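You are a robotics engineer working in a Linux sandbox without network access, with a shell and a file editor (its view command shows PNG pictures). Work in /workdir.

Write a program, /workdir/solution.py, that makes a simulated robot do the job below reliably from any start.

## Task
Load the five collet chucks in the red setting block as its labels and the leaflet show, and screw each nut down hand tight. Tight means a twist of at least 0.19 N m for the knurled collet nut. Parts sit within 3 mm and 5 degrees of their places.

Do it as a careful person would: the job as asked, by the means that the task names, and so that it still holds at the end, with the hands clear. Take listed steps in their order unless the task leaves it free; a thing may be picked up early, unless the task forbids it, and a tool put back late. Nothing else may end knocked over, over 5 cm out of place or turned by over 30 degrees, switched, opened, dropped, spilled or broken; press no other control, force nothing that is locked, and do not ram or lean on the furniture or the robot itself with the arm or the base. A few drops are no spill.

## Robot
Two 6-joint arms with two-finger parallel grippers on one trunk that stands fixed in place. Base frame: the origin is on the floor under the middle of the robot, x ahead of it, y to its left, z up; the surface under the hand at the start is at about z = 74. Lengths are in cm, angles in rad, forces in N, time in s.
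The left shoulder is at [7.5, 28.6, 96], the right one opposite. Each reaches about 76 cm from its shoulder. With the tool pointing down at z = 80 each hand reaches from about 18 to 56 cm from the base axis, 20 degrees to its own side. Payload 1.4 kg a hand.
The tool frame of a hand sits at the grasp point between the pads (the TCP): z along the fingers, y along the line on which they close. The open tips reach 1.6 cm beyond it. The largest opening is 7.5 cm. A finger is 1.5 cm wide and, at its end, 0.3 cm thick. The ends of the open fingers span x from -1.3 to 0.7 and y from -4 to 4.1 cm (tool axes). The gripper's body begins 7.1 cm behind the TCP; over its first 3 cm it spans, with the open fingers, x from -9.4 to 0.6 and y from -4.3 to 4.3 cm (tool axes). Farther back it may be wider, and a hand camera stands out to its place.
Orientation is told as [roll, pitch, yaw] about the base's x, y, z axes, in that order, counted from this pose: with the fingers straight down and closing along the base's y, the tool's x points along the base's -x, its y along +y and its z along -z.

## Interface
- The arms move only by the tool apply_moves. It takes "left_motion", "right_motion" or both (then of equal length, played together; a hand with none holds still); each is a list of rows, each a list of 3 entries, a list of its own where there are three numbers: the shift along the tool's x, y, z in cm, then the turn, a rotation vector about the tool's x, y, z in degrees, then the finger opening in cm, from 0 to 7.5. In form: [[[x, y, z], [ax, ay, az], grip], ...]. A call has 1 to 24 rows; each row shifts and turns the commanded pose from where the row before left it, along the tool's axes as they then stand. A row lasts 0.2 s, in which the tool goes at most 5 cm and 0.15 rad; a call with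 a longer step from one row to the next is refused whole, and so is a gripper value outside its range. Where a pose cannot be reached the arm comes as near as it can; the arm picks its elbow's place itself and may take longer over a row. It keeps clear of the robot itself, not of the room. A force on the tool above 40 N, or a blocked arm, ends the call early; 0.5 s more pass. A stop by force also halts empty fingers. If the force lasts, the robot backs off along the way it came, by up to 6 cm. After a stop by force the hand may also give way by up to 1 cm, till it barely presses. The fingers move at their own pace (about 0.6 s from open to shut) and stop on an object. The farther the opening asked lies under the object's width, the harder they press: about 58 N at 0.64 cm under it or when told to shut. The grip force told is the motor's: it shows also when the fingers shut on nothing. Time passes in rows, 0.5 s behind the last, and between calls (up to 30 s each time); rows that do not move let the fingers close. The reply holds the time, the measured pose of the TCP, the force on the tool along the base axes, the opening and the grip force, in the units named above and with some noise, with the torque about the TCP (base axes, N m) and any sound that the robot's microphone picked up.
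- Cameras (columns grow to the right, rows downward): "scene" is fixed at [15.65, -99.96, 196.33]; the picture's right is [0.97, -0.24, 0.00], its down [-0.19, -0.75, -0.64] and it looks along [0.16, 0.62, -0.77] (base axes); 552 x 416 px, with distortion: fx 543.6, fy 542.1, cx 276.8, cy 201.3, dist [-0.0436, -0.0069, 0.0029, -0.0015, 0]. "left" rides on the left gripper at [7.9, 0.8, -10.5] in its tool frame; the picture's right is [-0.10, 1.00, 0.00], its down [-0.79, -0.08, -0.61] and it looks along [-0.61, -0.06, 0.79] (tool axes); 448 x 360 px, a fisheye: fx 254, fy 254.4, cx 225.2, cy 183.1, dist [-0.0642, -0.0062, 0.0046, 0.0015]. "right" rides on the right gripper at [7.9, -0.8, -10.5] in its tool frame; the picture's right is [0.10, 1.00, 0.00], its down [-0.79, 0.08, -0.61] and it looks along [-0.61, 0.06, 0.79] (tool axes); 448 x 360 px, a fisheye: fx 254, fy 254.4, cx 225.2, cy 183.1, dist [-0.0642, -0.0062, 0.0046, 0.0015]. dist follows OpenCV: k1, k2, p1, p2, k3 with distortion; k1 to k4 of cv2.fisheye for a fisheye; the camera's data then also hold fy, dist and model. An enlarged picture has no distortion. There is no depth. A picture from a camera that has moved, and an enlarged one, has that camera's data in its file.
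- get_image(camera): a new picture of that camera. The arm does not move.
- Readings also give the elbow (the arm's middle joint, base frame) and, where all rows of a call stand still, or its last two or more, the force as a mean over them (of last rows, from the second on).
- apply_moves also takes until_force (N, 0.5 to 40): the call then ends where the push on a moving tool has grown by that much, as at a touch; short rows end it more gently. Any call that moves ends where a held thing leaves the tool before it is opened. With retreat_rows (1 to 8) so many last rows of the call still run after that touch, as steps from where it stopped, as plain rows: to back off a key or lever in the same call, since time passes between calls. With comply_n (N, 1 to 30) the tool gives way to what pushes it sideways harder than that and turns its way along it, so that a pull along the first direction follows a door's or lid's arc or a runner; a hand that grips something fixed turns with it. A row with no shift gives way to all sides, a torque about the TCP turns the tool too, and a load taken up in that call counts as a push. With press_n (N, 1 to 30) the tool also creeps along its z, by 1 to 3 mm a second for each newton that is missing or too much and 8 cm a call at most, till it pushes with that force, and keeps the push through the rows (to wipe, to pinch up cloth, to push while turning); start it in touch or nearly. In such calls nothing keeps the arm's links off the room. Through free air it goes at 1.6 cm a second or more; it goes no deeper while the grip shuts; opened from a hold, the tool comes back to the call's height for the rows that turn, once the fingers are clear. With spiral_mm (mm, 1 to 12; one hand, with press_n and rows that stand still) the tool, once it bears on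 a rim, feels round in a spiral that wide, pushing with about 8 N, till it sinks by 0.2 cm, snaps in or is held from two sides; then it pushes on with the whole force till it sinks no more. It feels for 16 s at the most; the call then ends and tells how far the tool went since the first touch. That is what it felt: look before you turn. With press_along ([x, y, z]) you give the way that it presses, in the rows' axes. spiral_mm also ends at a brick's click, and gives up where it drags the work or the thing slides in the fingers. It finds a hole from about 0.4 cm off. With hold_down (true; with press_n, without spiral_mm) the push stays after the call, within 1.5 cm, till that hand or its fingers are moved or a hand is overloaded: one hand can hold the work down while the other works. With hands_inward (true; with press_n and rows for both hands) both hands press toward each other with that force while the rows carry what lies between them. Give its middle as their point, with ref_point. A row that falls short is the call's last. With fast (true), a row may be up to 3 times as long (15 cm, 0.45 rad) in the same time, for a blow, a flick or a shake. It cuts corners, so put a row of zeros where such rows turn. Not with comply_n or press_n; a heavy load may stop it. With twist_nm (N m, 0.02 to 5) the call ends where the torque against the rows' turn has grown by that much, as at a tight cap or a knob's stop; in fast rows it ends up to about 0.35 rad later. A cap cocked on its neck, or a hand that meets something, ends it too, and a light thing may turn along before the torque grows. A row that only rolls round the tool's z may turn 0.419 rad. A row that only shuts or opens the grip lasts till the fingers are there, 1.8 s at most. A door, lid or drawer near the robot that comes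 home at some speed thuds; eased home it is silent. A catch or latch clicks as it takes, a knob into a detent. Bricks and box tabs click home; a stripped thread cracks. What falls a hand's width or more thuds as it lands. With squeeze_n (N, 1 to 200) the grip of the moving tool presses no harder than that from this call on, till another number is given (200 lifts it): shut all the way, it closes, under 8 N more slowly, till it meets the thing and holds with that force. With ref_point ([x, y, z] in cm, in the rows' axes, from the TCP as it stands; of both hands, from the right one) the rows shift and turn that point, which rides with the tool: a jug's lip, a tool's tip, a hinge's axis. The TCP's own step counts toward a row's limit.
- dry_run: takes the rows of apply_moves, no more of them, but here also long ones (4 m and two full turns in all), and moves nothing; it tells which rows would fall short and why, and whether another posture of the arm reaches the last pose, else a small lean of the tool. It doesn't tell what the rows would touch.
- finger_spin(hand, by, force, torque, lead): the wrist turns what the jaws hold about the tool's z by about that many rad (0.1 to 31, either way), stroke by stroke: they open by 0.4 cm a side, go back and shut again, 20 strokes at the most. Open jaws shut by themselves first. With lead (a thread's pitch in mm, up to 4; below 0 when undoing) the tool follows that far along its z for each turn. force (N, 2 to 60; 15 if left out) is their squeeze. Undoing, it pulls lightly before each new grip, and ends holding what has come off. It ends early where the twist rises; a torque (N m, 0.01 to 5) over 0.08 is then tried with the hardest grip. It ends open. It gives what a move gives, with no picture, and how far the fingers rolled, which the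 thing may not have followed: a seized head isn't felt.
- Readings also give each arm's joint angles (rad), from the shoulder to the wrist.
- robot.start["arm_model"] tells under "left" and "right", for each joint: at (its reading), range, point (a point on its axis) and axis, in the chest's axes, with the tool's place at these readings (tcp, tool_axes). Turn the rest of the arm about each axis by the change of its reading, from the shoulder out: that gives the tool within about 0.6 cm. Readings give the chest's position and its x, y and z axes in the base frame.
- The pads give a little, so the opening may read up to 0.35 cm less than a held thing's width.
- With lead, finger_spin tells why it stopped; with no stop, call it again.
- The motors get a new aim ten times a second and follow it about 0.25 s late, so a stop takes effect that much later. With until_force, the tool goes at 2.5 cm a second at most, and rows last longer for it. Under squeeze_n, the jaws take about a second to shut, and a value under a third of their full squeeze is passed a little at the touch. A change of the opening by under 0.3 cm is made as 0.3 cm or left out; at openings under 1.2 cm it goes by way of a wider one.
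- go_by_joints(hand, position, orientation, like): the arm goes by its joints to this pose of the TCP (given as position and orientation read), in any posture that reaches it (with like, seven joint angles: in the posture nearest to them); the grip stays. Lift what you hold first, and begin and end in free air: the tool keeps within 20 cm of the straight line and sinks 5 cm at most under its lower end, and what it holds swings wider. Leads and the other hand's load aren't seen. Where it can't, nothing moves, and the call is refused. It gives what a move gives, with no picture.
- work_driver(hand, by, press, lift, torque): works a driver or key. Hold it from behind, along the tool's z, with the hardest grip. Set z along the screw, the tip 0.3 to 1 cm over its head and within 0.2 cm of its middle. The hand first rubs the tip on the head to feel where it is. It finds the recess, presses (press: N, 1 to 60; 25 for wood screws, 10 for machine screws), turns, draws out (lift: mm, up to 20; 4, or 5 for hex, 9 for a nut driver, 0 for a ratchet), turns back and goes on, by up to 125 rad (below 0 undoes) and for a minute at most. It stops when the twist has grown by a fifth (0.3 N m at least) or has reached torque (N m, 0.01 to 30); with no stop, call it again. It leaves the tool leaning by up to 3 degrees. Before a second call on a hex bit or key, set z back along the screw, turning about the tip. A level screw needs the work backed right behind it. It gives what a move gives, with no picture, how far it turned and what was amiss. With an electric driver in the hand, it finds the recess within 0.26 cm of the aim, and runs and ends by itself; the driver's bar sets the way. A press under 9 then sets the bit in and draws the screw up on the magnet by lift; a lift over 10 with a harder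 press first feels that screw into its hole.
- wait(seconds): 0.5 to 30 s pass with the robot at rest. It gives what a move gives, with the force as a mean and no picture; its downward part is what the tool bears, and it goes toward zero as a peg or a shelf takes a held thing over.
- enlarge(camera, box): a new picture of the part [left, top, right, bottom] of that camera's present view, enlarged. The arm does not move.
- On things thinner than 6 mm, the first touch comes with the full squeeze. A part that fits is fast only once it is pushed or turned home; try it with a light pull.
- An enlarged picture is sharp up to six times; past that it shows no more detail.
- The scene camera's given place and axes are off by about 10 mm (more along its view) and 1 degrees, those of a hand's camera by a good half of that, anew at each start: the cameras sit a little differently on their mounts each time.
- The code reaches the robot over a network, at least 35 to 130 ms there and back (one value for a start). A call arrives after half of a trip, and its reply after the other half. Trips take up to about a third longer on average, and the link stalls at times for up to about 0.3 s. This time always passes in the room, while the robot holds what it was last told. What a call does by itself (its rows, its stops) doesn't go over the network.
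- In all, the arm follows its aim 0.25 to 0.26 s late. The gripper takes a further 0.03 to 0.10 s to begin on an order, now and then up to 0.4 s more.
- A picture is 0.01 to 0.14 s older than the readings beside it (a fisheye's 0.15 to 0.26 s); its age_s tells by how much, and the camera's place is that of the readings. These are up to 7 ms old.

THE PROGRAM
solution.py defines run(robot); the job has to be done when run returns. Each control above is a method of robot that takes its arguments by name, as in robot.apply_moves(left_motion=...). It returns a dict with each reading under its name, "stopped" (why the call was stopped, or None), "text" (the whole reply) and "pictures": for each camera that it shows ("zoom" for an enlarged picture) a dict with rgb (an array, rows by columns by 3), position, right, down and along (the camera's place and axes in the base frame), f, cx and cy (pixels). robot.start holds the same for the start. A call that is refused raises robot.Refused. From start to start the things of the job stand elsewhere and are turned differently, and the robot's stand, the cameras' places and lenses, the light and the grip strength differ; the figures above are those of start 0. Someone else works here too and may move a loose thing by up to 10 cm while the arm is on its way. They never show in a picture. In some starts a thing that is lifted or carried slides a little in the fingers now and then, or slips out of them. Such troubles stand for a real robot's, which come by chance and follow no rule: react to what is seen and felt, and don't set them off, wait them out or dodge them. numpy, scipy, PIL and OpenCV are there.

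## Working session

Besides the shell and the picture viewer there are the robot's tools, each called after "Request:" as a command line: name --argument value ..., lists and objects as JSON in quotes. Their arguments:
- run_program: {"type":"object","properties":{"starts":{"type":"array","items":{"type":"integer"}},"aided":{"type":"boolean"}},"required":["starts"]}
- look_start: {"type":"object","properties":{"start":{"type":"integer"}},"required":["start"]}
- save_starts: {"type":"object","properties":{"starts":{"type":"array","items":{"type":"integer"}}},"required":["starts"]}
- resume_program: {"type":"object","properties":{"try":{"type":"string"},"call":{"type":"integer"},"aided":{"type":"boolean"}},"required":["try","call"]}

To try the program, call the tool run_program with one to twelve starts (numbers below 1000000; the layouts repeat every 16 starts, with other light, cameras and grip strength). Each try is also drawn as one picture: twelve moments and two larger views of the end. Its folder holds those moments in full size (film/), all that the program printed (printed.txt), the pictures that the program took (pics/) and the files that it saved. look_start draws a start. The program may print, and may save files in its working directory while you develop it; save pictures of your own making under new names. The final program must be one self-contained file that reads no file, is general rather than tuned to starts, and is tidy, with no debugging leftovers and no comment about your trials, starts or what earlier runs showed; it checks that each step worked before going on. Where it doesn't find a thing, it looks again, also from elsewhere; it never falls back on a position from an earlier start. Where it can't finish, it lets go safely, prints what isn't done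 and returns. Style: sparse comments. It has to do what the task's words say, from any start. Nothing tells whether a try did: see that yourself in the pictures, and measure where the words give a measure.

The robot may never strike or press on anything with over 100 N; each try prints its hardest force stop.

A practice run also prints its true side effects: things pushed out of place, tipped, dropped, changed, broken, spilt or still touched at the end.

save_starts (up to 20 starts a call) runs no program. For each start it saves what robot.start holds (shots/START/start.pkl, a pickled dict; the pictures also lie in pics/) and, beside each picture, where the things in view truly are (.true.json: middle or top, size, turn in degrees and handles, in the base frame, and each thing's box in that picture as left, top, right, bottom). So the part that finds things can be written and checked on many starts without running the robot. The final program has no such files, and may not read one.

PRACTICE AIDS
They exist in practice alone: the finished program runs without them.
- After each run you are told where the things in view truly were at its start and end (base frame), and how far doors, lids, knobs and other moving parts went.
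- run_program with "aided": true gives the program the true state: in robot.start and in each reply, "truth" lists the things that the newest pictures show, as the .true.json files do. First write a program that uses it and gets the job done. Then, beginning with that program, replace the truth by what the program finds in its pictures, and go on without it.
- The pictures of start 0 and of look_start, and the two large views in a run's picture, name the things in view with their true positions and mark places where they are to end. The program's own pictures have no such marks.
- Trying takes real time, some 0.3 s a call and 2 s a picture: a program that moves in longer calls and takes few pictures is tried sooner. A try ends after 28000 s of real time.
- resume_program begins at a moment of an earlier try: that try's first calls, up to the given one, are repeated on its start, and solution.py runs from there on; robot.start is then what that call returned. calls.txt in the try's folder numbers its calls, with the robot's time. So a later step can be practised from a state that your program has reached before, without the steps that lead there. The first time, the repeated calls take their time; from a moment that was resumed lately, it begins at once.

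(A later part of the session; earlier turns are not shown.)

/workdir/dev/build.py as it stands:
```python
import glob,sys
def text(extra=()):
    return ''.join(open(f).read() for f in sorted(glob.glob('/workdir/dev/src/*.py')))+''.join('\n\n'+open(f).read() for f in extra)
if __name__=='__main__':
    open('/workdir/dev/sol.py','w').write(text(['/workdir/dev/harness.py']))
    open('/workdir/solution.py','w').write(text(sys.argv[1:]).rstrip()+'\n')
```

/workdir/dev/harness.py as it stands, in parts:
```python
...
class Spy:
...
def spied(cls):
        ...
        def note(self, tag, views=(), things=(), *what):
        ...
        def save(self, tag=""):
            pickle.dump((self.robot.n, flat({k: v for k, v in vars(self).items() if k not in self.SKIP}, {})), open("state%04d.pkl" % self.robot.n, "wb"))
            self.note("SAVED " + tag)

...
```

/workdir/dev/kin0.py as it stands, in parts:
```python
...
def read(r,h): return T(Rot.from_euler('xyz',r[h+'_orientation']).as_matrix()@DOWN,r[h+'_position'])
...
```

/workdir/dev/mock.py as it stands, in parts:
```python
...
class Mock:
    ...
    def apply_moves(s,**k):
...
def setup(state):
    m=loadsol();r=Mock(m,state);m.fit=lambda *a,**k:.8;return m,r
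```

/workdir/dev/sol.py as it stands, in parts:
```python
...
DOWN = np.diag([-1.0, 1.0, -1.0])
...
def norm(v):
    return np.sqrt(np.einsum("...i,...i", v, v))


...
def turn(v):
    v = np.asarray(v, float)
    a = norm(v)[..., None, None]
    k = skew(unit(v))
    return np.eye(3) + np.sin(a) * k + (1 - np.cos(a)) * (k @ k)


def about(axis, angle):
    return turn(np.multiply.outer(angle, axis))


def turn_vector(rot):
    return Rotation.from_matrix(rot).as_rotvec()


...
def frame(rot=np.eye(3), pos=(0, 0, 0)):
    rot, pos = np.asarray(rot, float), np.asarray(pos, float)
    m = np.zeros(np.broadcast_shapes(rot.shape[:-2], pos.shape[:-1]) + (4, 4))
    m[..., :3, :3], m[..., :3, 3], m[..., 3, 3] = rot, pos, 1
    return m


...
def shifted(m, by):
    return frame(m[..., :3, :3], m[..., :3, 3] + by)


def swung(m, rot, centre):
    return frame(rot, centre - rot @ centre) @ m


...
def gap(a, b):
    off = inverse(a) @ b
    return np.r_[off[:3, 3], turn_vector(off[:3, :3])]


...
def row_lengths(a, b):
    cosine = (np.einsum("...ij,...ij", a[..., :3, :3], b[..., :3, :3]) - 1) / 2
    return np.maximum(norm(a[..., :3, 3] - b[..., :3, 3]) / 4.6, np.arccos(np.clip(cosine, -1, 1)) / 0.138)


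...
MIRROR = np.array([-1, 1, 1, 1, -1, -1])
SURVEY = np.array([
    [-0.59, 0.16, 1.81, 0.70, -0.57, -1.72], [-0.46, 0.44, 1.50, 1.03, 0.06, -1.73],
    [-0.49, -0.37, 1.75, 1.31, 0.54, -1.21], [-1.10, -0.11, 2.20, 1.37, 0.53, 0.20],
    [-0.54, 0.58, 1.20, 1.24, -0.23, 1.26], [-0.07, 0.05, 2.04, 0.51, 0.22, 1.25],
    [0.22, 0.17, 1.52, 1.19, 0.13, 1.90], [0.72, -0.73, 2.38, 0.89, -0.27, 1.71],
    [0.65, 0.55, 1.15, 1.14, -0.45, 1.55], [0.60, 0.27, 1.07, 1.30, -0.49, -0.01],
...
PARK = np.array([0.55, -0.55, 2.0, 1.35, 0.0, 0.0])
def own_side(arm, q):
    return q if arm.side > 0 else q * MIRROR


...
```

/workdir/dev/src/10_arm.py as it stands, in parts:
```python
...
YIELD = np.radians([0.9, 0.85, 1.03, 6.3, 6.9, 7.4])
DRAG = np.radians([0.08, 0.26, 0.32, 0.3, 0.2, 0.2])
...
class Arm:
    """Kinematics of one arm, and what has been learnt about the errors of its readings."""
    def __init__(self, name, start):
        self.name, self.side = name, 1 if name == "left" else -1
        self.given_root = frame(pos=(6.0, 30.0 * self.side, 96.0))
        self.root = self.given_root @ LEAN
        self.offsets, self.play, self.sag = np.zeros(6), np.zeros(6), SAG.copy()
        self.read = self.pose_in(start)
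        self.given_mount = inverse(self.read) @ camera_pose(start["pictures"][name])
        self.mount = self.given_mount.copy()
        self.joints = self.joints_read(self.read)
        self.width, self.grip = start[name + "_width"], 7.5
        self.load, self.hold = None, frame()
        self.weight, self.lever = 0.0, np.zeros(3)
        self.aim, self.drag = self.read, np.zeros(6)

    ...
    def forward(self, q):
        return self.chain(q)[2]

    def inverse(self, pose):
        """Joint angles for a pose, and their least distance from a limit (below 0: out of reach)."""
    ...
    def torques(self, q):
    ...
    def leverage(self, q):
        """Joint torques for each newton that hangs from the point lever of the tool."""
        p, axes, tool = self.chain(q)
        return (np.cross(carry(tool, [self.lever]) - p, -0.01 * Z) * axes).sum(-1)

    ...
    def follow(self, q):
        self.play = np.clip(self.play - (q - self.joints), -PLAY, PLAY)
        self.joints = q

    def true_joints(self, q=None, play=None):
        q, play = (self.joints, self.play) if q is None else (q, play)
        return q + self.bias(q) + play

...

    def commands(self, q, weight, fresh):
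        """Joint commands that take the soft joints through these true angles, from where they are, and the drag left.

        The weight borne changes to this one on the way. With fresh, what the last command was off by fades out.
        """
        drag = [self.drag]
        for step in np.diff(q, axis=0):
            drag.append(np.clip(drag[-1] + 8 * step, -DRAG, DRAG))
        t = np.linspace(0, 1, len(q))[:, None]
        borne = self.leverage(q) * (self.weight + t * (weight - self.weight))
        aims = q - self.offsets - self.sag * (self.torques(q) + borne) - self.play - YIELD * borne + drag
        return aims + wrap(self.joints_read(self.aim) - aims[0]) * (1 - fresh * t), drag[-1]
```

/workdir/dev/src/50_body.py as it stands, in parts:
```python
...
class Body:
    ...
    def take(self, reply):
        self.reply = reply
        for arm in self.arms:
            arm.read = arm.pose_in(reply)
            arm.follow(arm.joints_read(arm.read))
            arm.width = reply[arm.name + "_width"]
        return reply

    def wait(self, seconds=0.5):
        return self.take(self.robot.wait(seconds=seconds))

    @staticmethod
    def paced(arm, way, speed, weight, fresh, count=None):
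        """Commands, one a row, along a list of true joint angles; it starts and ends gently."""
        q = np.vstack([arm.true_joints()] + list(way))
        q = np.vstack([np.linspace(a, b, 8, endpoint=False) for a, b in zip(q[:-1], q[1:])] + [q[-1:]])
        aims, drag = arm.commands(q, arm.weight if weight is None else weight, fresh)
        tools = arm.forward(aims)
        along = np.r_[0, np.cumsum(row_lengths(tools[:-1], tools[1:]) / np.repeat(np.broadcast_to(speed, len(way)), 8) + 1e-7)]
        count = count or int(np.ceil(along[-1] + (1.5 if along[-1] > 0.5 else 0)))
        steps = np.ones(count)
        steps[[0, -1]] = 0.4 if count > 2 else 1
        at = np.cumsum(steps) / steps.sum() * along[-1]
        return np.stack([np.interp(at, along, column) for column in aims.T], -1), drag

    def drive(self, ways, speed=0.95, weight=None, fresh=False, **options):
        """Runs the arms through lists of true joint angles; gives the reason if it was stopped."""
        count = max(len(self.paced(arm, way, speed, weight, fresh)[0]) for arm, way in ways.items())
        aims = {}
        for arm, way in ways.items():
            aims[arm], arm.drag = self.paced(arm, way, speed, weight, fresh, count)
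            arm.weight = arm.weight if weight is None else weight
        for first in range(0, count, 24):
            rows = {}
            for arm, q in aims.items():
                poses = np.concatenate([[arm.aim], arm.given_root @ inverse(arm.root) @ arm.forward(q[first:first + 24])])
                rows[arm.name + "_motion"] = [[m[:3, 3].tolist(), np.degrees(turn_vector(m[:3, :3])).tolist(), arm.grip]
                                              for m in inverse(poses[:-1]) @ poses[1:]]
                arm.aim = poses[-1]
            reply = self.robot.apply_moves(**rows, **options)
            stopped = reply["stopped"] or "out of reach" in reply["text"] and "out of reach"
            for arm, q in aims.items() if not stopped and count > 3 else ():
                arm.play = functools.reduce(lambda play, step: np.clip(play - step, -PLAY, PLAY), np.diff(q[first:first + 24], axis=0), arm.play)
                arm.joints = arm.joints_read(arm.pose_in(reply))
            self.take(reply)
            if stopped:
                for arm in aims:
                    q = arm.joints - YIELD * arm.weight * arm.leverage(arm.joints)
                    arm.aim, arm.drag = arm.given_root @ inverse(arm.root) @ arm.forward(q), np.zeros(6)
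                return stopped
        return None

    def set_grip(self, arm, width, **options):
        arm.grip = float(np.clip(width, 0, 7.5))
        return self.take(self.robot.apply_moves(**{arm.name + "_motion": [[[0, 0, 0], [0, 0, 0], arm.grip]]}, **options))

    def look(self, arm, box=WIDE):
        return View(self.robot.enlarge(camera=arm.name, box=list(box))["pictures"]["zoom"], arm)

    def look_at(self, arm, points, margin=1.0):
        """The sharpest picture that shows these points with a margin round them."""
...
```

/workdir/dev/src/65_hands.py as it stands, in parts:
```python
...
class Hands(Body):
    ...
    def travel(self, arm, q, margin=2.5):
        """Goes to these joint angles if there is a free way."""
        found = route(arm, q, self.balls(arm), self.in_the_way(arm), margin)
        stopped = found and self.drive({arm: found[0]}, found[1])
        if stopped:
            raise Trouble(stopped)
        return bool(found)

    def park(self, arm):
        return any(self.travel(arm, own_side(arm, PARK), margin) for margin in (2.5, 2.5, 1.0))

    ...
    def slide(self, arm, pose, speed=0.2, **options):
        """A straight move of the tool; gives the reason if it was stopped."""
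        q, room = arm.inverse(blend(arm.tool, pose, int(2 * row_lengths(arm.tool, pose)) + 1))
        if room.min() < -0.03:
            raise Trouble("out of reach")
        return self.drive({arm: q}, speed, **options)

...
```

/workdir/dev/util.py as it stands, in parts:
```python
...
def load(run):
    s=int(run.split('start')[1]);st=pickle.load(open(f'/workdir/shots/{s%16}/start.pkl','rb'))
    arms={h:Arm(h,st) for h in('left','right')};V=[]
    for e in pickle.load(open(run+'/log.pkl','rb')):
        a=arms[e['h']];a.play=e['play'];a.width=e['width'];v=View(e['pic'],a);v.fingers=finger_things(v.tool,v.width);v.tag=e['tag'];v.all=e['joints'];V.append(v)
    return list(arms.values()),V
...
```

```bash
cd /workdir/dev; python3 - <<'E'
s=open('src/10_arm.py').read()
a=s.index("    def commands(")
s=s[:a]+'''    def commands(self, q, weight, fresh):
        """Commands that take the soft joints through these true angles, the readings then, and the drag that is left.

        The weight borne changes to this one on the way. With fresh, what the last command was off by fades out.
        """
        drag = [self.drag]
        for step in np.diff(q, axis=0):
            drag.append(np.clip(drag[-1] + 8 * step, -DRAG, DRAG))
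        t = np.linspace(0, 1, len(q))[:, None]
        borne = self.leverage(q) * (self.weight + t * (weight - self.weight))
        readings = q - self.offsets - self.sag * (self.torques(q) + borne) - self.play
        aims = readings - YIELD * borne + drag
        return aims + (self.aim - aims[0]) * (1 - fresh * t), readings, drag[-1]

    def assume_free(self):
        self.aim = self.joints - YIELD * self.weight * self.leverage(self.joints) + self.drag


'''
s=s.replace("self.aim, self.drag = self.read, np.zeros(6)","self.aim, self.drag = self.joints, np.zeros(6)")
open('src/10_arm.py','w').write(s)

s=open('src/50_body.py').read()
a=s.index("    @staticmethod\n    def paced");b=s.index("    def set_grip")
s=s[:a]+'''    @staticmethod
    def paced(arm, way, speed, weight, fresh, count=None):
        """Commands and likely readings, one a row, along a list of true joint angles; it starts and ends gently."""
        q = np.vstack([arm.true_joints()] + list(way))
        q = np.vstack([np.linspace(a, b, 8, endpoint=False) for a, b in zip(q[:-1], q[1:])] + [q[-1:]])
        aims, readings, drag = arm.commands(q, arm.weight if weight is None else weight, fresh)
        tools = arm.forward(aims)
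        along = np.r_[0, np.cumsum(row_lengths(tools[:-1], tools[1:]) / np.repeat(np.broadcast_to(speed, len(way)), 8) + 1e-7)]
        count = count or int(np.ceil(along[-1] + (1.5 if along[-1] > 0.5 else 0)))
        steps = np.ones(count)
        steps[[0, -1]] = 0.4 if count > 2 else 1
        at = np.cumsum(steps) / steps.sum() * along[-1]
        rows = np.stack([np.interp(at, along, column) for column in np.hstack([aims, readings]).T], -1)
        return rows[:, :6], rows[:, 6:], drag

    def drive(self, ways, speed=0.95, weight=None, fresh=False, **options):
        """Runs the arms through lists of true joint angles; gives the reason if it was stopped."""
        count = max(len(self.paced(arm, way, speed, weight, fresh)[0]) for arm, way in ways.items())
        aims, readings = {}, {}
        for arm, way in ways.items():
            aims[arm], readings[arm], arm.drag = self.paced(arm, way, speed, weight, fresh, count)
            arm.weight = arm.weight if weight is None else weight
        for part in (slice(first, first + 24) for first in range(0, count, 24)):
            rows = {}
            for arm, q in aims.items():
                poses, arm.aim = arm.forward(np.vstack([arm.aim, q[part]])), q[part][-1]
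                rows[arm.name + "_motion"] = [[m[:3, 3].tolist(), np.degrees(turn_vector(m[:3, :3])).tolist(), arm.grip]
                                              for m in inverse(poses[:-1]) @ poses[1:]]
            reply = self.robot.apply_moves(**rows, **options)
            stopped = reply["stopped"] or "out of reach" in reply["text"] and "out of reach"
            for arm in readings if not stopped else ():
                for q in readings[arm][part][:-2]:
                    arm.follow(q)
            self.take(reply)
            if stopped:
                for arm in aims:
                    arm.drag = np.zeros(6)
                    arm.assume_free()
                return stopped
        return None

'''+s[b:]
open('src/50_body.py','w').write(s)
s=open('src/65_hands.py').read()
s=s.replace("        stopped = found and self.drive","        arm.assume_free()\n        stopped = found and self.drive")
open('src/65_hands.py','w').write(s)
E
cat > x_survey.py <<'E'
def run(robot):
    job = spied(Handler)(robot)
    L, R = job.arms; views = []
    job.drive({R: [own_side(R, PARK)]})
    for ql, qr in zip(SURVEY, SURVEY[::-1]):
        for a in job.arms: a.assume_free()
        st = job.drive({L: [ql], R: [qr * MIRROR]})
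        job.note("pose", [], [], np.degrees(L.true_joints() - ql), np.degrees(R.true_joints() - qr * MIRROR), st)
        views += [job.look(a) for a in job.arms]
    job.views = views
    job.save("raw")
    rng = np.random.default_rng(0)
    for arm in (L,):
        goal = frame(about(Z, -.5) @ about(Y, -.4) @ DOWN, (40, 5, 100))
        job.park(R); job.travel(arm, arm.inverse(goal)[0])
        for k in range(10):
            goal = shifted(swung(goal, turn(rng.normal(0, .008, 3)), goal[:3, 3]), rng.normal(0, .15, 3))
            out = [norm(gap(goal, arm.tool)[:3])]
            for _ in range(2):
                job.slide(arm, goal, .15); out.append(norm(gap(goal, arm.tool)[:3]))
            job.note("fine", [], [], np.array(out))
E
python3 build.py harness.py x_survey.py; cat > q.py <<'E'
import mock,os,glob,numpy as np,pickle
os.chdir('/tmp/m')
for f in glob.glob('*'):os.remove(f)
m,r=mock.setup('/workdir/runs/008_start0/state0037.pkl');st=pickle.load(open('/workdir/shots/0/start.pkl','rb'));r.start=st
r.pose={h:m.Arm(h,st).read for h in r.pose}
m.run(r);print(open('log.txt').read()[-1500:])
E
timeout 100 python3 q.py
```

```text
t8 r0 c0] pose [-0.01  0.5  -0.69  0.51  0.34 -0.11] [-0.16 -0.41  0.22  0.9  -0.19 -0.58] None
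[8 t11 r0 c0] pose [ 0.48 -0.74  0.8  -0.23 -0.21  0.71] [-0.07  0.57 -0.74 -0.33 -0.4  -0.23] None
[11 t16 r0 c0] pose [ 0.29  0.6  -0.36 -0.    0.04  0.42] [ 0.14 -0.3   1.34 -0.39 -0.01 -0.01] None
[14 t19 r0 c0] pose [-0.05 -0.1  -0.97 -0.26 -0.49  0.1 ] [ 0.22 -0.5  -0.08  0.05 -0.18  0.24] None
[17 t22 r0 c0] pose [ 0.1  -0.79  0.4   0.41  0.43 -0.07] [-0.21  0.47 -0.77  0.67  0.19 -0.18] None
[20 t24 r0 c0] pose [-0.08  0.75 -0.89  0.65 -0.12  0.33] [ 0.09 -0.34  0.39 -0.54 -0.19  0.43] None
[23 t26 r0 c0] pose [-0.12 -0.71  0.71 -0.61  0.01 -0.46] [ 0.02  0.44 -0.6   0.67  0.3  -0.38] None
[26 t29 r0 c0] pose [ 0.06  0.51 -0.68  0.66  0.05 -0.1 ] [ 0.22 -0.07  0.35  0.29 -0.18  0.72] None
[29 t34 r0 c0] pose [-0.07 -0.73  0.35 -0.13  0.   -0.01] [ 0.09 -0.04 -0.33 -0.52  0.04  0.29] None
[32 t37 r0 c0] pose [ 0.    0.26  0.29 -0.04  0.13 -0.1 ] [ 0.16  0.39  0.82 -0.59  0.28  0.13] None
[35 t40 r0 c0] pose [ 0.14  0.4  -0.5  -0.44  0.46  0.1 ] [-0.06 -0.48  0.42  0.35  0.1  -0.39] None
[37 t40 r0 c0] SAVED raw
[41 t51 r0 c0] fine [0.21 0.27 0.25]
[43 t53 r0 c0] fine [0.4  0.25 0.24]
[45 t56 r0 c0] fine [0.33 0.3  0.28]
[47 t58 r0 c0] fine [0.1  0.27 0.27]
[49 t61 r0 c0] fine [0.39 0.25 0.24]
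[51 t63 r0 c0] fine [0.2  0.52 0.51]
[53 t66 r0 c0] fine [0.32 0.27 0.27]
[55 t68 r0 c0] fine [0.47 0.25 0.21]
[57 t71 r0 c0] fine [0.39 0.21 0.03]
[59 t73 r0 c0] fine [0.23 0.18 0.14]
```

Request:
run_program --starts '[16,17,18,19,20,21,22,23,24,25,26,27]'

```text
start 16: the program ran to its end; ended at 69 s after 59 calls; force stops 0; side effects: none; picture: runs/015_start16/film.png
truly, at the start (base frame, cm): collet chuck middle [26.6, 31.9, 75.9], turned -30.0 degrees; red collet middle [63.2, -41.4, 75.8], turned 23.0 degrees; gold twist drill middle [47.3, -37.4, 79.0], turned -86.0 degrees; collet chuck middle [41.9, 37.4, 76.2], turned -117.0 degrees; yellow collet middle [57.3, -30.6, 74.9], turned 61.0 degrees; silver slot drill middle [48.1, -49.4, 78.0], turned -86.0 degrees; collet chuck middle [42.7, 0.8, 76.2], turned -44.0 degrees; green collet middle [56.8, -38.2, 75.8], turned -51.0 degrees; grey reamer middle [47.8, -45.4, 79.6], turned -86.0 degrees; collet chuck middle [28.1, -1.7, 75.9], turned 134.0 degrees; blue collet middle [29.8, -43.1, 75.8], turned -129.0 degrees; black spot drill middle [47.0, -33.4, 78.4], turned -86.0 degrees; collet chuck middle [57.0, 24.5, 75.9], turned 113.0 degrees; white collet middle [39.8, -7.7, 75.8], turned -10.0 degrees; purple end mill middle [47.6, -41.4, 78.5], turned -86.0 degrees; knurled collet nut middle [61.3, -29.8, 75.1], turned -138.0 degrees
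truly, at the end (base frame, cm): collet chuck middle [26.6, 31.9, 75.9], turned -30.0 degrees; red collet middle [63.2, -41.4, 75.8], turned 23.0 degrees; gold twist drill middle [47.3, -37.4, 79.0], turned -86.0 degrees; collet chuck middle [41.9, 37.4, 76.2], turned -117.0 degrees; yellow collet middle [57.3, -30.6, 74.9], turned 61.0 degrees; silver slot drill middle [48.1, -49.4, 78.0], turned -86.0 degrees; collet chuck middle [42.7, 0.8, 76.2], turned -44.0 degrees; green collet middle [56.8, -38.2, 75.8], turned -51.0 degrees; grey reamer middle [47.8, -45.4, 79.6], turned -86.0 degrees; collet chuck middle [28.1, -1.7, 75.9], turned 134.0 degrees; blue collet middle [29.8, -43.1, 75.8], turned -129.0 degrees; black spot drill middle [47.0, -33.4, 78.4], turned -86.0 degrees; collet chuck middle [57.0, 24.5, 75.9], turned 113.0 degrees; white collet middle [39.8, -7.7, 75.8], turned -10.0 degrees; purple end mill middle [47.6, -41.4, 78.5], turned -86.0 degrees; knurled collet nut middle [61.3, -29.8, 75.1], turned -138.0 degrees

start 17: the program ran to its end; ended at 71 s after 59 calls; force stops 0; side effects: none; picture: runs/015_start17/film.png
truly, at the start (base frame, cm): collet chuck middle [40.3, 26.1, 75.9], turned 63.0 degrees; red collet middle [62.5, -8.8, 75.8], turned 78.0 degrees; gold twist drill middle [50.5, -19.2, 79.0], turned -101.0 degrees; collet chuck middle [32.7, 33.1, 81.0], turned -13.0 degrees; yellow collet middle [45.3, -23.5, 75.0], turned -90.0 degrees; silver slot drill middle [48.2, -31.0, 78.0], turned -101.0 degrees; collet chuck middle [26.4, 20.1, 76.2], turned -147.0 degrees; green collet middle [60.6, -3.5, 75.8], turned -149.0 degrees; grey reamer middle [49.0, -27.0, 79.6], turned -101.0 degrees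; collet chuck middle [38.2, 59.5, 76.2], turned -86.0 degrees; blue collet middle [34.0, -7.9, 75.8], turned -33.0 degrees; black spot drill middle [51.3, -15.3, 78.4], turned -101.0 degrees; collet chuck middle [52.2, 38.2, 76.2], turned 8.0 degrees; white collet middle [26.7, -18.7, 75.8], turned 159.0 degrees; purple end mill middle [49.8, -23.1, 78.5], turned -101.0 degrees; knurled collet nut middle [37.3, 16.2, 75.1], turned 150.0 degrees
truly, at the end (base frame, cm): collet chuck middle [40.3, 26.1, 75.9], turned 63.0 degrees; red collet middle [62.5, -8.8, 75.8], turned 78.0 degrees; gold twist drill middle [50.5, -19.2, 79.0], turned -101.0 degrees; collet chuck middle [32.7, 33.1, 81.0], turned -13.0 degrees; yellow collet middle [45.3, -23.5, 75.0], turned -90.0 degrees; silver slot drill middle [48.2, -31.0, 78.0], turned -101.0 degrees; collet chuck middle [26.4, 20.1, 76.2], turned -147.0 degrees; green collet middle [60.6, -3.5, 75.8], turned -149.0 degrees; grey reamer middle [49.0, -27.0, 79.6], turned -101.0 degrees; collet chuck middle [38.2, 59.5, 76.2], turned -86.0 degrees; blue collet middle [34.0, -7.9, 75.8], turned -33.0 degrees; black spot drill middle [51.3, -15.3, 78.4], turned -101.0 degrees; collet chuck middle [52.2, 38.2, 76.2], turned 8.0 degrees; white collet middle [26.7, -18.7, 75.8], turned 159.0 degrees; purple end mill middle [49.8, -23.1, 78.5], turned -101.0 degrees; knurled collet nut middle [37.3, 16.2, 75.1], turned 150.0 degrees

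start 18: the program ran to its end; ended at 70 s after 59 calls; force stops 0; side effects: none; picture: runs/015_start18/film.png
truly, at the start (base frame, cm): collet chuck middle [32.7, 13.2, 75.9], turned 29.0 degrees; red collet middle [40.0, -41.4, 75.8], turned 147.0 degrees; gold twist drill middle [55.1, -32.9, 79.0], turned -96.0 degrees; collet chuck middle [54.0, 46.0, 76.2], turned -139.0 degrees; yellow collet middle [41.2, -9.5, 75.8], turned 38.0 degrees; silver slot drill middle [53.9, -44.8, 78.0], turned -96.0 degrees; collet chuck middle [38.2, -0.7, 76.2], turned 51.0 degrees; green collet middle [58.0, -23.4, 75.8], turned -38.0 degrees; grey reamer middle [54.3, -40.9, 79.6], turned -96.0 degrees; collet chuck middle [57.8, 27.8, 76.2], turned 80.0 degrees; blue collet middle [35.3, -36.8, 75.8], turned 50.0 degrees; black spot drill middle [55.5, -28.9, 78.4], turned -96.0 degrees; collet chuck middle [43.9, 17.6, 76.0], turned -70.0 degrees; white collet middle [68.7, -32.0, 75.8], turned -135.0 degrees; purple end mill middle [54.7, -36.9, 78.5], turned -96.0 degrees; knurled collet nut middle [70.6, -8.9, 75.1], turned -5.0 degrees
truly, at the end (base frame, cm): collet chuck middle [32.7, 13.2, 75.9], turned 29.0 degrees; red collet middle [40.0, -41.4, 75.8], turned 147.0 degrees; gold twist drill middle [55.1, -32.9, 79.0], turned -96.0 degrees; collet chuck middle [54.0, 46.0, 76.2], turned -139.0 degrees; yellow collet middle [41.2, -9.5, 75.8], turned 38.0 degrees; silver slot drill middle [53.9, -44.8, 78.0], turned -96.0 degrees; collet chuck middle [38.2, -0.7, 76.2], turned 51.0 degrees; green collet middle [58.0, -23.4, 75.8], turned -38.0 degrees; grey reamer middle [54.3, -40.9, 79.6], turned -96.0 degrees; collet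 chuck middle [57.8, 27.8, 76.2], turned 80.0 degrees; blue collet middle [35.3, -36.8, 75.8], turned 50.0 degrees; black spot drill middle [55.5, -28.9, 78.4], turned -96.0 degrees; collet chuck middle [43.9, 17.6, 76.0], turned -70.0 degrees; white collet middle [68.7, -32.0, 75.8], turned -135.0 degrees; purple end mill middle [54.7, -36.9, 78.5], turned -96.0 degrees; knurled collet nut middle [70.6, -8.9, 75.1], turned -5.0 degrees

start 19: the program ran to its end; ended at 70 s after 59 calls; force stops 0; side effects: none; picture: runs/015_start19/film.png
truly, at the start (base frame, cm): collet chuck middle [26.7, 31.7, 76.0], turned -135.0 degrees; red collet middle [38.2, -12.6, 75.8], turned -85.0 degrees; gold twist drill middle [49.3, -35.2, 79.0], turned -83.0 degrees; collet chuck middle [52.7, 25.1, 76.2], turned -159.0 degrees; yellow collet middle [51.0, -60.1, 75.8], turned -54.0 degrees; silver slot drill middle [50.8, -47.1, 78.0], turned -83.0 degrees; collet chuck middle [45.0, 8.5, 76.2], turned 1.0 degrees; green collet middle [33.0, -45.8, 75.8], turned 70.0 degrees; grey reamer middle [50.3, -43.1, 79.6], turned -83.0 degrees; collet chuck middle [49.8, 42.7, 76.0], turned 80.0 degrees; blue collet middle [43.5, -10.2, 75.8], turned 174.0 degrees; black spot drill middle [48.8, -31.2, 78.4], turned -83.0 degrees; collet chuck middle [39.0, -2.8, 76.2], turned 90.0 degrees; white collet middle [28.2, -38.9, 75.8], turned -102.0 degrees; purple end mill middle [49.8, -39.1, 78.5], turned -83.0 degrees; knurled collet nut middle [38.1, 1.6, 75.1], turned 79.0 degrees
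truly, at the end (base frame, cm): collet chuck middle [26.7, 31.7, 76.0], turned -135.0 degrees; red collet middle [38.2, -12.6, 75.8], turned -85.0 degrees; gold twist drill middle [49.3, -35.2, 79.0], turned -83.0 degrees; collet chuck middle [52.7, 25.1, 76.2], turned -159.0 degrees; yellow collet middle [51.0, -60.1, 75.8], turned -54.0 degrees; silver slot drill middle [50.8, -47.1, 78.0], turned -83.0 degrees; collet chuck middle [45.0, 8.5, 76.2], turned 1.0 degrees; green collet middle [33.0, -45.8, 75.8], turned 70.0 degrees; grey reamer middle [50.3, -43.1, 79.6], turned -83.0 degrees; collet chuck middle [49.8, 42.7, 76.0], turned 80.0 degrees; blue collet middle [43.5, -10.2, 75.8], turned 174.0 degrees; black spot drill middle [48.8, -31.2, 78.4], turned -83.0 degrees; collet chuck middle [39.0, -2.8, 76.2], turned 90.0 degrees; white collet middle [28.2, -38.9, 75.8], turned -102.0 degrees; purple end mill middle [49.8, -39.1, 78.5], turned -83.0 degrees; knurled collet nut middle [38.1, 1.6, 75.1], turned 79.0 degrees

start 20: the program ran to its end; ended at 74 s after 59 calls; force stops 0; side effects: none; picture: runs/015_start20/film.png
truly, at the start (base frame, cm): collet chuck middle [50.6, 54.6, 76.0], turned 12.0 degrees; red collet middle [33.5, -15.0, 75.8], turned -39.0 degrees; gold twist drill middle [52.6, -30.2, 79.0], turned -86.0 degrees; collet chuck middle [55.6, 50.2, 76.3], turned 97.0 degrees; yellow collet middle [41.7, -0.6, 75.8], turned -102.0 degrees; silver slot drill middle [53.4, -42.2, 78.0], turned -86.0 degrees; collet chuck middle [50.2, 23.5, 76.2], turned 17.0 degrees; green collet middle [47.2, -0.5, 75.8], turned -164.0 degrees; grey reamer middle [53.2, -38.2, 79.6], turned -86.0 degrees; collet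 chuck middle [64.3, 30.3, 76.2], turned 33.0 degrees; blue collet middle [35.0, -20.7, 75.8], turned -1.0 degrees; black spot drill middle [52.3, -26.2, 78.4], turned -86.0 degrees; collet chuck middle [46.3, 10.4, 75.9], turned -55.0 degrees; white collet middle [58.4, -52.2, 75.8], turned -146.0 degrees; purple end mill middle [52.9, -34.2, 78.5], turned -86.0 degrees; knurled collet nut middle [42.4, -10.6, 75.1], turned 83.0 degrees
truly, at the end (base frame, cm): collet chuck middle [50.6, 54.6, 76.0], turned 12.0 degrees; red collet middle [33.5, -15.0, 75.8], turned -39.0 degrees; gold twist drill middle [52.6, -30.2, 79.0], turned -86.0 degrees; collet chuck middle [55.6, 50.2, 76.3], turned 97.0 degrees; yellow collet middle [41.7, -0.6, 75.8], turned -102.0 degrees; silver slot drill middle [53.4, -42.2, 78.0], turned -86.0 degrees; collet chuck middle [50.2, 23.5, 76.2], turned 17.0 degrees; green collet middle [47.2, -0.5, 75.8], turned -164.0 degrees; grey reamer middle [53.2, -38.2, 79.6], turned -86.0 degrees; collet chuck middle [64.3, 30.3, 76.2], turned 33.0 degrees; blue collet middle [35.0, -20.7, 75.8], turned -1.0 degrees; black spot drill middle [52.3, -26.2, 78.4], turned -86.0 degrees; collet chuck middle [46.3, 10.4, 75.9], turned -55.0 degrees; white collet middle [58.4, -52.2, 75.8], turned -146.0 degrees; purple end mill middle [52.9, -34.2, 78.5], turned -86.0 degrees; knurled collet nut middle [42.4, -10.6, 75.1], turned 83.0 degrees

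start 21: the program ran to its end; ended at 75 s after 59 calls; force stops 0; side effects: none; picture: runs/015_start21/film.png
truly, at the start (base frame, cm): collet chuck middle [53.8, 40.3, 75.9], turned -64.0 degrees; red collet middle [64.3, -0.5, 75.8], turned 102.0 degrees; gold twist drill middle [64.3, -25.1, 79.0], turned -103.0 degrees; collet chuck middle [38.2, 5.3, 76.2], turned 57.0 degrees; yellow collet middle [34.6, -31.6, 75.8], turned -101.0 degrees; silver slot drill middle [61.6, -36.8, 78.0], turned -103.0 degrees; collet chuck middle [63.3, 32.6, 76.2], turned 154.0 degrees; green collet middle [37.1, -14.1, 75.8], turned 124.0 degrees; grey reamer middle [62.5, -32.9, 79.6], turned -103.0 degrees; collet chuck middle [50.0, 8.3, 76.2], turned -10.0 degrees; blue collet middle [41.6, -22.2, 75.0], turned -90.0 degrees; black spot drill middle [65.2, -21.2, 78.4], turned -103.0 degrees; collet chuck middle [36.5, 16.6, 75.9], turned -75.0 degrees; white collet middle [46.8, 2.0, 75.8], turned -75.0 degrees; purple end mill middle [63.4, -29.0, 78.5], turned -103.0 degrees; knurled collet nut middle [43.6, -5.8, 75.1], turned -163.0 degrees
truly, at the end (base frame, cm): collet chuck middle [53.8, 40.3, 75.9], turned -64.0 degrees; red collet middle [64.3, -0.5, 75.8], turned 102.0 degrees; gold twist drill middle [64.3, -25.1, 79.0], turned -103.0 degrees; collet chuck middle [38.2, 5.3, 76.2], turned 57.0 degrees; yellow collet middle [34.6, -31.6, 75.8], turned -101.0 degrees; silver slot drill middle [61.6, -36.8, 78.0], turned -103.0 degrees; collet chuck middle [63.3, 32.6, 76.2], turned 154.0 degrees; green collet middle [37.1, -14.1, 75.8], turned 124.0 degrees; grey reamer middle [62.5, -32.9, 79.6], turned -103.0 degrees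; collet chuck middle [50.0, 8.3, 76.2], turned -10.0 degrees; blue collet middle [41.6, -22.2, 75.0], turned -90.0 degrees; black spot drill middle [65.2, -21.2, 78.4], turned -103.0 degrees; collet chuck middle [36.5, 16.6, 75.9], turned -75.0 degrees; white collet middle [46.8, 2.0, 75.8], turned -75.0 degrees; purple end mill middle [63.4, -29.0, 78.5], turned -103.0 degrees; knurled collet nut middle [43.6, -5.8, 75.1], turned -163.0 degrees

start 22: the program ran to its end; ended at 72 s after 59 calls; force stops 0; side effects: none; picture: runs/015_start22/film.png
truly, at the start (base frame, cm): collet chuck middle [31.2, 50.4, 75.9], turned -178.0 degrees; red collet middle [51.0, -6.4, 75.8], turned -78.0 degrees; gold twist drill middle [54.6, -32.2, 79.0], turned -89.0 degrees; collet chuck middle [52.6, 15.6, 76.2], turned 162.0 degrees; yellow collet middle [41.6, -53.8, 75.8], turned 36.0 degrees; silver slot drill middle [54.7, -44.2, 78.0], turned -89.0 degrees; collet chuck middle [33.8, -13.9, 76.2], turned -76.0 degrees; green collet middle [61.5, -29.8, 75.8], turned -173.0 degrees; grey reamer middle [54.7, -40.2, 79.6], turned -89.0 degrees; collet chuck middle [39.2, 8.1, 76.0], turned -15.0 degrees; blue collet middle [48.5, -34.0, 74.9], turned -92.0 degrees; black spot drill middle [54.6, -28.2, 78.4], turned -89.0 degrees; collet chuck middle [56.9, 30.2, 76.2], turned -128.0 degrees; white collet middle [44.9, -4.4, 75.8], turned 2.0 degrees; purple end mill middle [54.6, -36.2, 78.5], turned -89.0 degrees; knurled collet nut middle [37.4, -32.5, 75.1], turned 3.0 degrees
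truly, at the end (base frame, cm): collet chuck middle [31.2, 50.4, 75.9], turned -178.0 degrees; red collet middle [51.0, -6.4, 75.8], turned -78.0 degrees; gold twist drill middle [54.6, -32.2, 79.0], turned -89.0 degrees; collet chuck middle [52.6, 15.6, 76.2], turned 162.0 degrees; yellow collet middle [41.6, -53.8, 75.8], turned 36.0 degrees; silver slot drill middle [54.7, -44.2, 78.0], turned -89.0 degrees; collet chuck middle [33.8, -13.9, 76.2], turned -76.0 degrees; green collet middle [61.5, -29.8, 75.8], turned -173.0 degrees; grey reamer middle [54.7, -40.2, 79.6], turned -89.0 degrees; collet chuck middle [39.2, 8.1, 76.0], turned -15.0 degrees; blue collet middle [48.5, -34.0, 74.9], turned -92.0 degrees; black spot drill middle [54.6, -28.2, 78.4], turned -89.0 degrees; collet chuck middle [56.9, 30.2, 76.2], turned -128.0 degrees; white collet middle [44.9, -4.4, 75.8], turned 2.0 degrees; purple end mill middle [54.6, -36.2, 78.5], turned -89.0 degrees; knurled collet nut middle [37.4, -32.5, 75.1], turned 3.0 degrees

start 23: the program ran to its end; ended at 74 s after 59 calls; force stops 0; side effects: none; picture: runs/015_start23/film.png
truly, at the start (base frame, cm): collet chuck middle [42.6, 39.0, 75.9], turned 90.0 degrees; red collet middle [73.0, -28.5, 75.8], turned 175.0 degrees; gold twist drill middle [53.9, -35.0, 79.0], turned -92.0 degrees; collet chuck middle [45.5, 12.4, 75.9], turned -86.0 degrees; yellow collet middle [34.2, -31.6, 75.8], turned -9.0 degrees; silver slot drill middle [53.6, -47.0, 78.0], turned -92.0 degrees; collet chuck middle [42.8, 1.6, 76.2], turned 63.0 degrees; green collet middle [42.2, -9.4, 75.8], turned 133.0 degrees; grey reamer middle [53.7, -43.0, 79.6], turned -92.0 degrees; collet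 chuck middle [61.1, 20.1, 76.2], turned 27.0 degrees; blue collet middle [48.2, -55.3, 75.8], turned 2.0 degrees; black spot drill middle [54.0, -31.0, 78.4], turned -92.0 degrees; collet chuck middle [37.8, 10.1, 75.9], turned -122.0 degrees; white collet middle [46.9, -45.6, 76.6], turned 115.0 degrees; purple end mill middle [53.8, -39.0, 78.5], turned -92.0 degrees; knurled collet nut middle [43.4, -19.0, 75.1], turned 136.0 degrees
truly, at the end (base frame, cm): collet chuck middle [42.6, 39.0, 75.9], turned 90.0 degrees; red collet middle [73.0, -28.5, 75.8], turned 175.0 degrees; gold twist drill middle [53.9, -35.0, 79.0], turned -92.0 degrees; collet chuck middle [45.5, 12.4, 75.9], turned -86.0 degrees; yellow collet middle [34.2, -31.6, 75.8], turned -9.0 degrees; silver slot drill middle [53.6, -47.0, 78.0], turned -92.0 degrees; collet chuck middle [42.8, 1.6, 76.2], turned 63.0 degrees; green collet middle [42.2, -9.4, 75.8], turned 133.0 degrees; grey reamer middle [53.7, -43.0, 79.6], turned -92.0 degrees; collet chuck middle [61.1, 20.1, 76.2], turned 27.0 degrees; blue collet middle [48.2, -55.3, 75.8], turned 2.0 degrees; black spot drill middle [54.0, -31.0, 78.4], turned -92.0 degrees; collet chuck middle [37.8, 10.1, 75.9], turned -122.0 degrees; white collet middle [46.9, -45.6, 76.6], turned 115.0 degrees; purple end mill middle [53.8, -39.0, 78.5], turned -92.0 degrees; knurled collet nut middle [43.4, -19.0, 75.1], turned 136.0 degrees

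start 24: the program ran to its end; ended at 69 s after 59 calls; force stops 0; side effects: none; picture: runs/015_start24/film.png
truly, at the start (base frame, cm): collet chuck middle [31.1, 41.1, 75.9], turned 15.0 degrees; red collet middle [50.1, -4.7, 74.9], turned 58.0 degrees; gold twist drill middle [56.8, -21.7, 79.0], turned -65.0 degrees; collet chuck middle [38.1, 20.7, 76.3], turned -58.0 degrees; yellow collet middle [42.8, 2.3, 75.8], turned 56.0 degrees; silver slot drill middle [61.7, -32.6, 78.0], turned -65.0 degrees; collet chuck middle [59.4, 31.5, 76.2], turned 94.0 degrees; green collet middle [45.9, -3.9, 75.8], turned -157.0 degrees; grey reamer middle [60.1, -29.0, 79.6], turned -65.0 degrees; collet chuck middle [62.0, 51.3, 75.9], turned 6.0 degrees; blue collet middle [45.2, -39.6, 75.8], turned -101.0 degrees; black spot drill middle [55.1, -18.1, 78.4], turned -65.0 degrees; collet chuck middle [54.8, 40.6, 75.9], turned -43.0 degrees; white collet middle [47.1, 1.1, 75.8], turned -168.0 degrees; purple end mill middle [58.4, -25.4, 78.5], turned -65.0 degrees; knurled collet nut middle [43.4, 24.0, 75.1], turned 79.0 degrees
truly, at the end (base frame, cm): collet chuck middle [31.1, 41.1, 75.9], turned 15.0 degrees; red collet middle [50.1, -4.7, 74.9], turned 58.0 degrees; gold twist drill middle [56.8, -21.7, 79.0], turned -65.0 degrees; collet chuck middle [38.1, 20.7, 76.3], turned -58.0 degrees; yellow collet middle [42.8, 2.3, 75.8], turned 56.0 degrees; silver slot drill middle [61.7, -32.6, 78.0], turned -65.0 degrees; collet chuck middle [59.4, 31.5, 76.2], turned 94.0 degrees; green collet middle [45.9, -3.9, 75.8], turned -157.0 degrees; grey reamer middle [60.1, -29.0, 79.6], turned -65.0 degrees; collet chuck middle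 [62.0, 51.3, 75.9], turned 6.0 degrees; blue collet middle [45.2, -39.6, 75.8], turned -101.0 degrees; black spot drill middle [55.1, -18.1, 78.4], turned -65.0 degrees; collet chuck middle [54.8, 40.6, 75.9], turned -43.0 degrees; white collet middle [47.1, 1.1, 75.8], turned -168.0 degrees; purple end mill middle [58.4, -25.4, 78.5], turned -65.0 degrees; knurled collet nut middle [43.4, 24.0, 75.1], turned 79.0 degrees

start 25: the program ran to its end; ended at 69 s after 59 calls; force stops 0; side effects: none; picture: runs/015_start25/film.png
truly, at the start (base frame, cm): collet chuck middle [44.0, 7.3, 75.9], turned -42.0 degrees; red collet middle [54.1, -22.5, 76.8], turned 28.0 degrees; gold twist drill middle [57.7, -32.9, 79.0], turned -82.0 degrees; collet chuck middle [32.9, 9.5, 76.2], turned 56.0 degrees; yellow collet middle [36.4, -27.7, 75.8], turned 126.0 degrees; silver slot drill middle [59.4, -44.8, 78.0], turned -82.0 degrees; collet chuck middle [47.5, -15.2, 76.2], turned 166.0 degrees; green collet middle [36.3, -5.5, 75.8], turned -54.0 degrees; grey reamer middle [58.8, -40.9, 79.6], turned -82.0 degrees; collet chuck middle [50.1, 17.1, 76.0], turned 11.0 degrees; blue collet middle [56.8, -51.8, 75.8], turned 70.0 degrees; black spot drill middle [57.1, -29.0, 78.4], turned -82.0 degrees; collet chuck middle [42.3, 0.2, 76.3], turned 134.0 degrees; white collet middle [33.3, -9.6, 75.8], turned 7.0 degrees; purple end mill middle [58.3, -36.9, 78.5], turned -82.0 degrees; knurled collet nut middle [65.7, -23.4, 75.1], turned -111.0 degrees
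truly, at the end (base frame, cm): collet chuck middle [44.0, 7.3, 75.9], turned -42.0 degrees; red collet middle [54.1, -22.5, 76.8], turned 28.0 degrees; gold twist drill middle [57.7, -32.9, 79.0], turned -82.0 degrees; collet chuck middle [32.9, 9.5, 76.2], turned 56.0 degrees; yellow collet middle [36.4, -27.7, 75.8], turned 126.0 degrees; silver slot drill middle [59.4, -44.8, 78.0], turned -82.0 degrees; collet chuck middle [47.5, -15.2, 76.2], turned 166.0 degrees; green collet middle [36.3, -5.5, 75.8], turned -54.0 degrees; grey reamer middle [58.8, -40.9, 79.6], turned -82.0 degrees; collet chuck middle [50.1, 17.1, 76.0], turned 11.0 degrees; blue collet middle [56.8, -51.8, 75.8], turned 70.0 degrees; black spot drill middle [57.1, -29.0, 78.4], turned -82.0 degrees; collet chuck middle [42.3, 0.2, 76.3], turned 134.0 degrees; white collet middle [33.3, -9.6, 75.8], turned 7.0 degrees; purple end mill middle [58.3, -36.9, 78.5], turned -82.0 degrees; knurled collet nut middle [65.7, -23.4, 75.1], turned -111.0 degrees

start 26: the program ran to its end; ended at 74 s after 59 calls; force stops 0; side effects: none; picture: runs/015_start26/film.png
truly, at the start (base frame, cm): collet chuck middle [47.2, 21.2, 76.0], turned -36.0 degrees; red collet middle [33.2, -40.8, 75.8], turned -111.0 degrees; gold twist drill middle [47.4, -31.0, 79.0], turned -94.0 degrees; collet chuck middle [42.2, 11.4, 76.0], turned -49.0 degrees; yellow collet middle [49.1, -52.2, 75.8], turned 10.0 degrees; silver slot drill middle [46.7, -43.0, 78.0], turned -94.0 degrees; collet chuck middle [39.6, 0.1, 76.2], turned 105.0 degrees; green collet middle [57.3, 6.5, 75.8], turned -45.0 degrees; grey reamer middle [46.9, -39.0, 79.6], turned -94.0 degrees; collet chuck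 middle [30.7, 8.8, 76.2], turned -118.0 degrees; blue collet middle [59.1, -40.8, 75.8], turned 148.0 degrees; black spot drill middle [47.7, -27.0, 78.4], turned -94.0 degrees; collet chuck middle [54.7, 40.9, 76.2], turned 20.0 degrees; white collet middle [27.5, -18.3, 75.8], turned 174.0 degrees; purple end mill middle [47.2, -35.0, 78.5], turned -94.0 degrees; knurled collet nut middle [36.4, -12.5, 75.1], turned 161.0 degrees
truly, at the end (base frame, cm): collet chuck middle [47.2, 21.2, 76.0], turned -36.0 degrees; red collet middle [33.2, -40.8, 75.8], turned -111.0 degrees; gold twist drill middle [47.4, -31.0, 79.0], turned -94.0 degrees; collet chuck middle [42.2, 11.4, 76.0], turned -49.0 degrees; yellow collet middle [49.1, -52.2, 75.8], turned 10.0 degrees; silver slot drill middle [46.7, -43.0, 78.0], turned -94.0 degrees; collet chuck middle [39.6, 0.1, 76.2], turned 105.0 degrees; grey reamer middle [46.9, -39.0, 79.6], turned -94.0 degrees; collet chuck middle [30.7, 8.8, 76.2], turned -118.0 degrees; blue collet middle [59.1, -40.8, 75.8], turned 148.0 degrees; black spot drill middle [47.7, -27.0, 78.4], turned -94.0 degrees; collet chuck middle [54.7, 40.9, 76.2], turned 20.0 degrees; white collet middle [27.5, -18.3, 75.8], turned 174.0 degrees; purple end mill middle [47.2, -35.0, 78.5], turned -94.0 degrees; knurled collet nut middle [36.4, -12.5, 75.1], turned 161.0 degrees; knurled collet nut middle [36.4, -46.7, 75.1], turned -71.0 degrees

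start 27: the program ran to its end; ended at 71 s after 59 calls; force stops 0; side effects: none; picture: runs/015_start27/film.png
truly, at the start (base frame, cm): collet chuck middle [34.5, 40.5, 75.9], turned 124.0 degrees; red collet middle [16.3, -53.4, 75.8], turned 113.0 degrees; gold twist drill middle [37.2, -41.3, 79.0], turned -85.0 degrees; collet chuck middle [42.9, 24.4, 76.2], turned -78.0 degrees; yellow collet middle [45.5, -39.5, 75.8], turned -18.0 degrees; silver slot drill middle [38.3, -53.2, 78.0], turned -85.0 degrees; collet chuck middle [41.9, 11.9, 76.2], turned 147.0 degrees; green collet middle [24.3, -20.9, 75.8], turned -153.0 degrees; grey reamer middle [37.9, -49.2, 79.6], turned -85.0 degrees; collet chuck middle [25.3, 4.1, 75.9], turned 77.0 degrees; blue collet middle [47.9, -25.4, 74.9], turned -92.0 degrees; black spot drill middle [36.8, -37.3, 78.4], turned -85.0 degrees; collet chuck middle [34.8, 12.4, 76.2], turned -163.0 degrees; white collet middle [39.2, -32.5, 74.9], turned 178.0 degrees; purple end mill middle [37.6, -45.2, 78.5], turned -85.0 degrees; knurled collet nut middle [33.0, -9.1, 75.1], turned -64.0 degrees
truly, at the end (base frame, cm): collet chuck middle [34.5, 40.5, 75.9], turned 124.0 degrees; red collet middle [16.3, -53.4, 75.8], turned 113.0 degrees; gold twist drill middle [37.2, -41.3, 79.0], turned -85.0 degrees; collet chuck middle [42.9, 24.4, 76.2], turned -78.0 degrees; yellow collet middle [45.5, -39.5, 75.8], turned -18.0 degrees; silver slot drill middle [38.3, -53.2, 78.0], turned -85.0 degrees; collet chuck middle [41.9, 11.9, 76.2], turned 147.0 degrees; green collet middle [24.3, -20.9, 75.8], turned -153.0 degrees; grey reamer middle [37.9, -49.2, 79.6], turned -85.0 degrees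; collet chuck middle [25.3, 4.1, 75.9], turned 77.0 degrees; blue collet middle [47.9, -25.4, 74.9], turned -92.0 degrees; black spot drill middle [36.8, -37.3, 78.4], turned -85.0 degrees; collet chuck middle [34.8, 12.4, 76.2], turned -163.0 degrees; white collet middle [39.2, -32.5, 74.9], turned 178.0 degrees; purple end mill middle [37.6, -45.2, 78.5], turned -85.0 degrees; knurled collet nut middle [33.0, -9.1, 75.1], turned -64.0 degrees
```

Request:
save_starts --starts '[16,17,18,19,20,21,22,23,24,25,26,27,28,29,30,31]'

```text
shots/16: start.pkl, pics/000_scene.true.json, pics/000_right.true.json, pics/000_left.true.json
shots/17: start.pkl, pics/000_scene.true.json, pics/000_right.true.json, pics/000_left.true.json
shots/18: start.pkl, pics/000_scene.true.json, pics/000_right.true.json, pics/000_left.true.json
shots/19: start.pkl, pics/000_scene.true.json, pics/000_right.true.json, pics/000_left.true.json
shots/20: start.pkl, pics/000_scene.true.json, pics/000_right.true.json, pics/000_left.true.json
shots/21: start.pkl, pics/000_scene.true.json, pics/000_right.true.json, pics/000_left.true.json
shots/22: start.pkl, pics/000_scene.true.json, pics/000_right.true.json, pics/000_left.true.json
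shots/23: start.pkl, pics/000_scene.true.json, pics/000_right.true.json, pics/000_left.true.json
shots/24: start.pkl, pics/000_scene.true.json, pics/000_right.true.json, pics/000_left.true.json
shots/25: start.pkl, pics/000_scene.true.json, pics/000_right.true.json, pics/000_left.true.json
shots/26: start.pkl, pics/000_scene.true.json, pics/000_right.true.json, pics/000_left.true.json
shots/27: start.pkl, pics/000_scene.true.json, pics/000_right.true.json, pics/000_left.true.json
shots/28: start.pkl, pics/000_scene.true.json, pics/000_right.true.json, pics/000_left.true.json
shots/29: start.pkl, pics/000_scene.true.json, pics/000_right.true.json, pics/000_left.true.json
shots/30: start.pkl, pics/000_scene.true.json, pics/000_right.true.json, pics/000_left.true.json
shots/31: start.pkl, pics/000_scene.true.json, pics/000_right.true.json, pics/000_left.true.json
```

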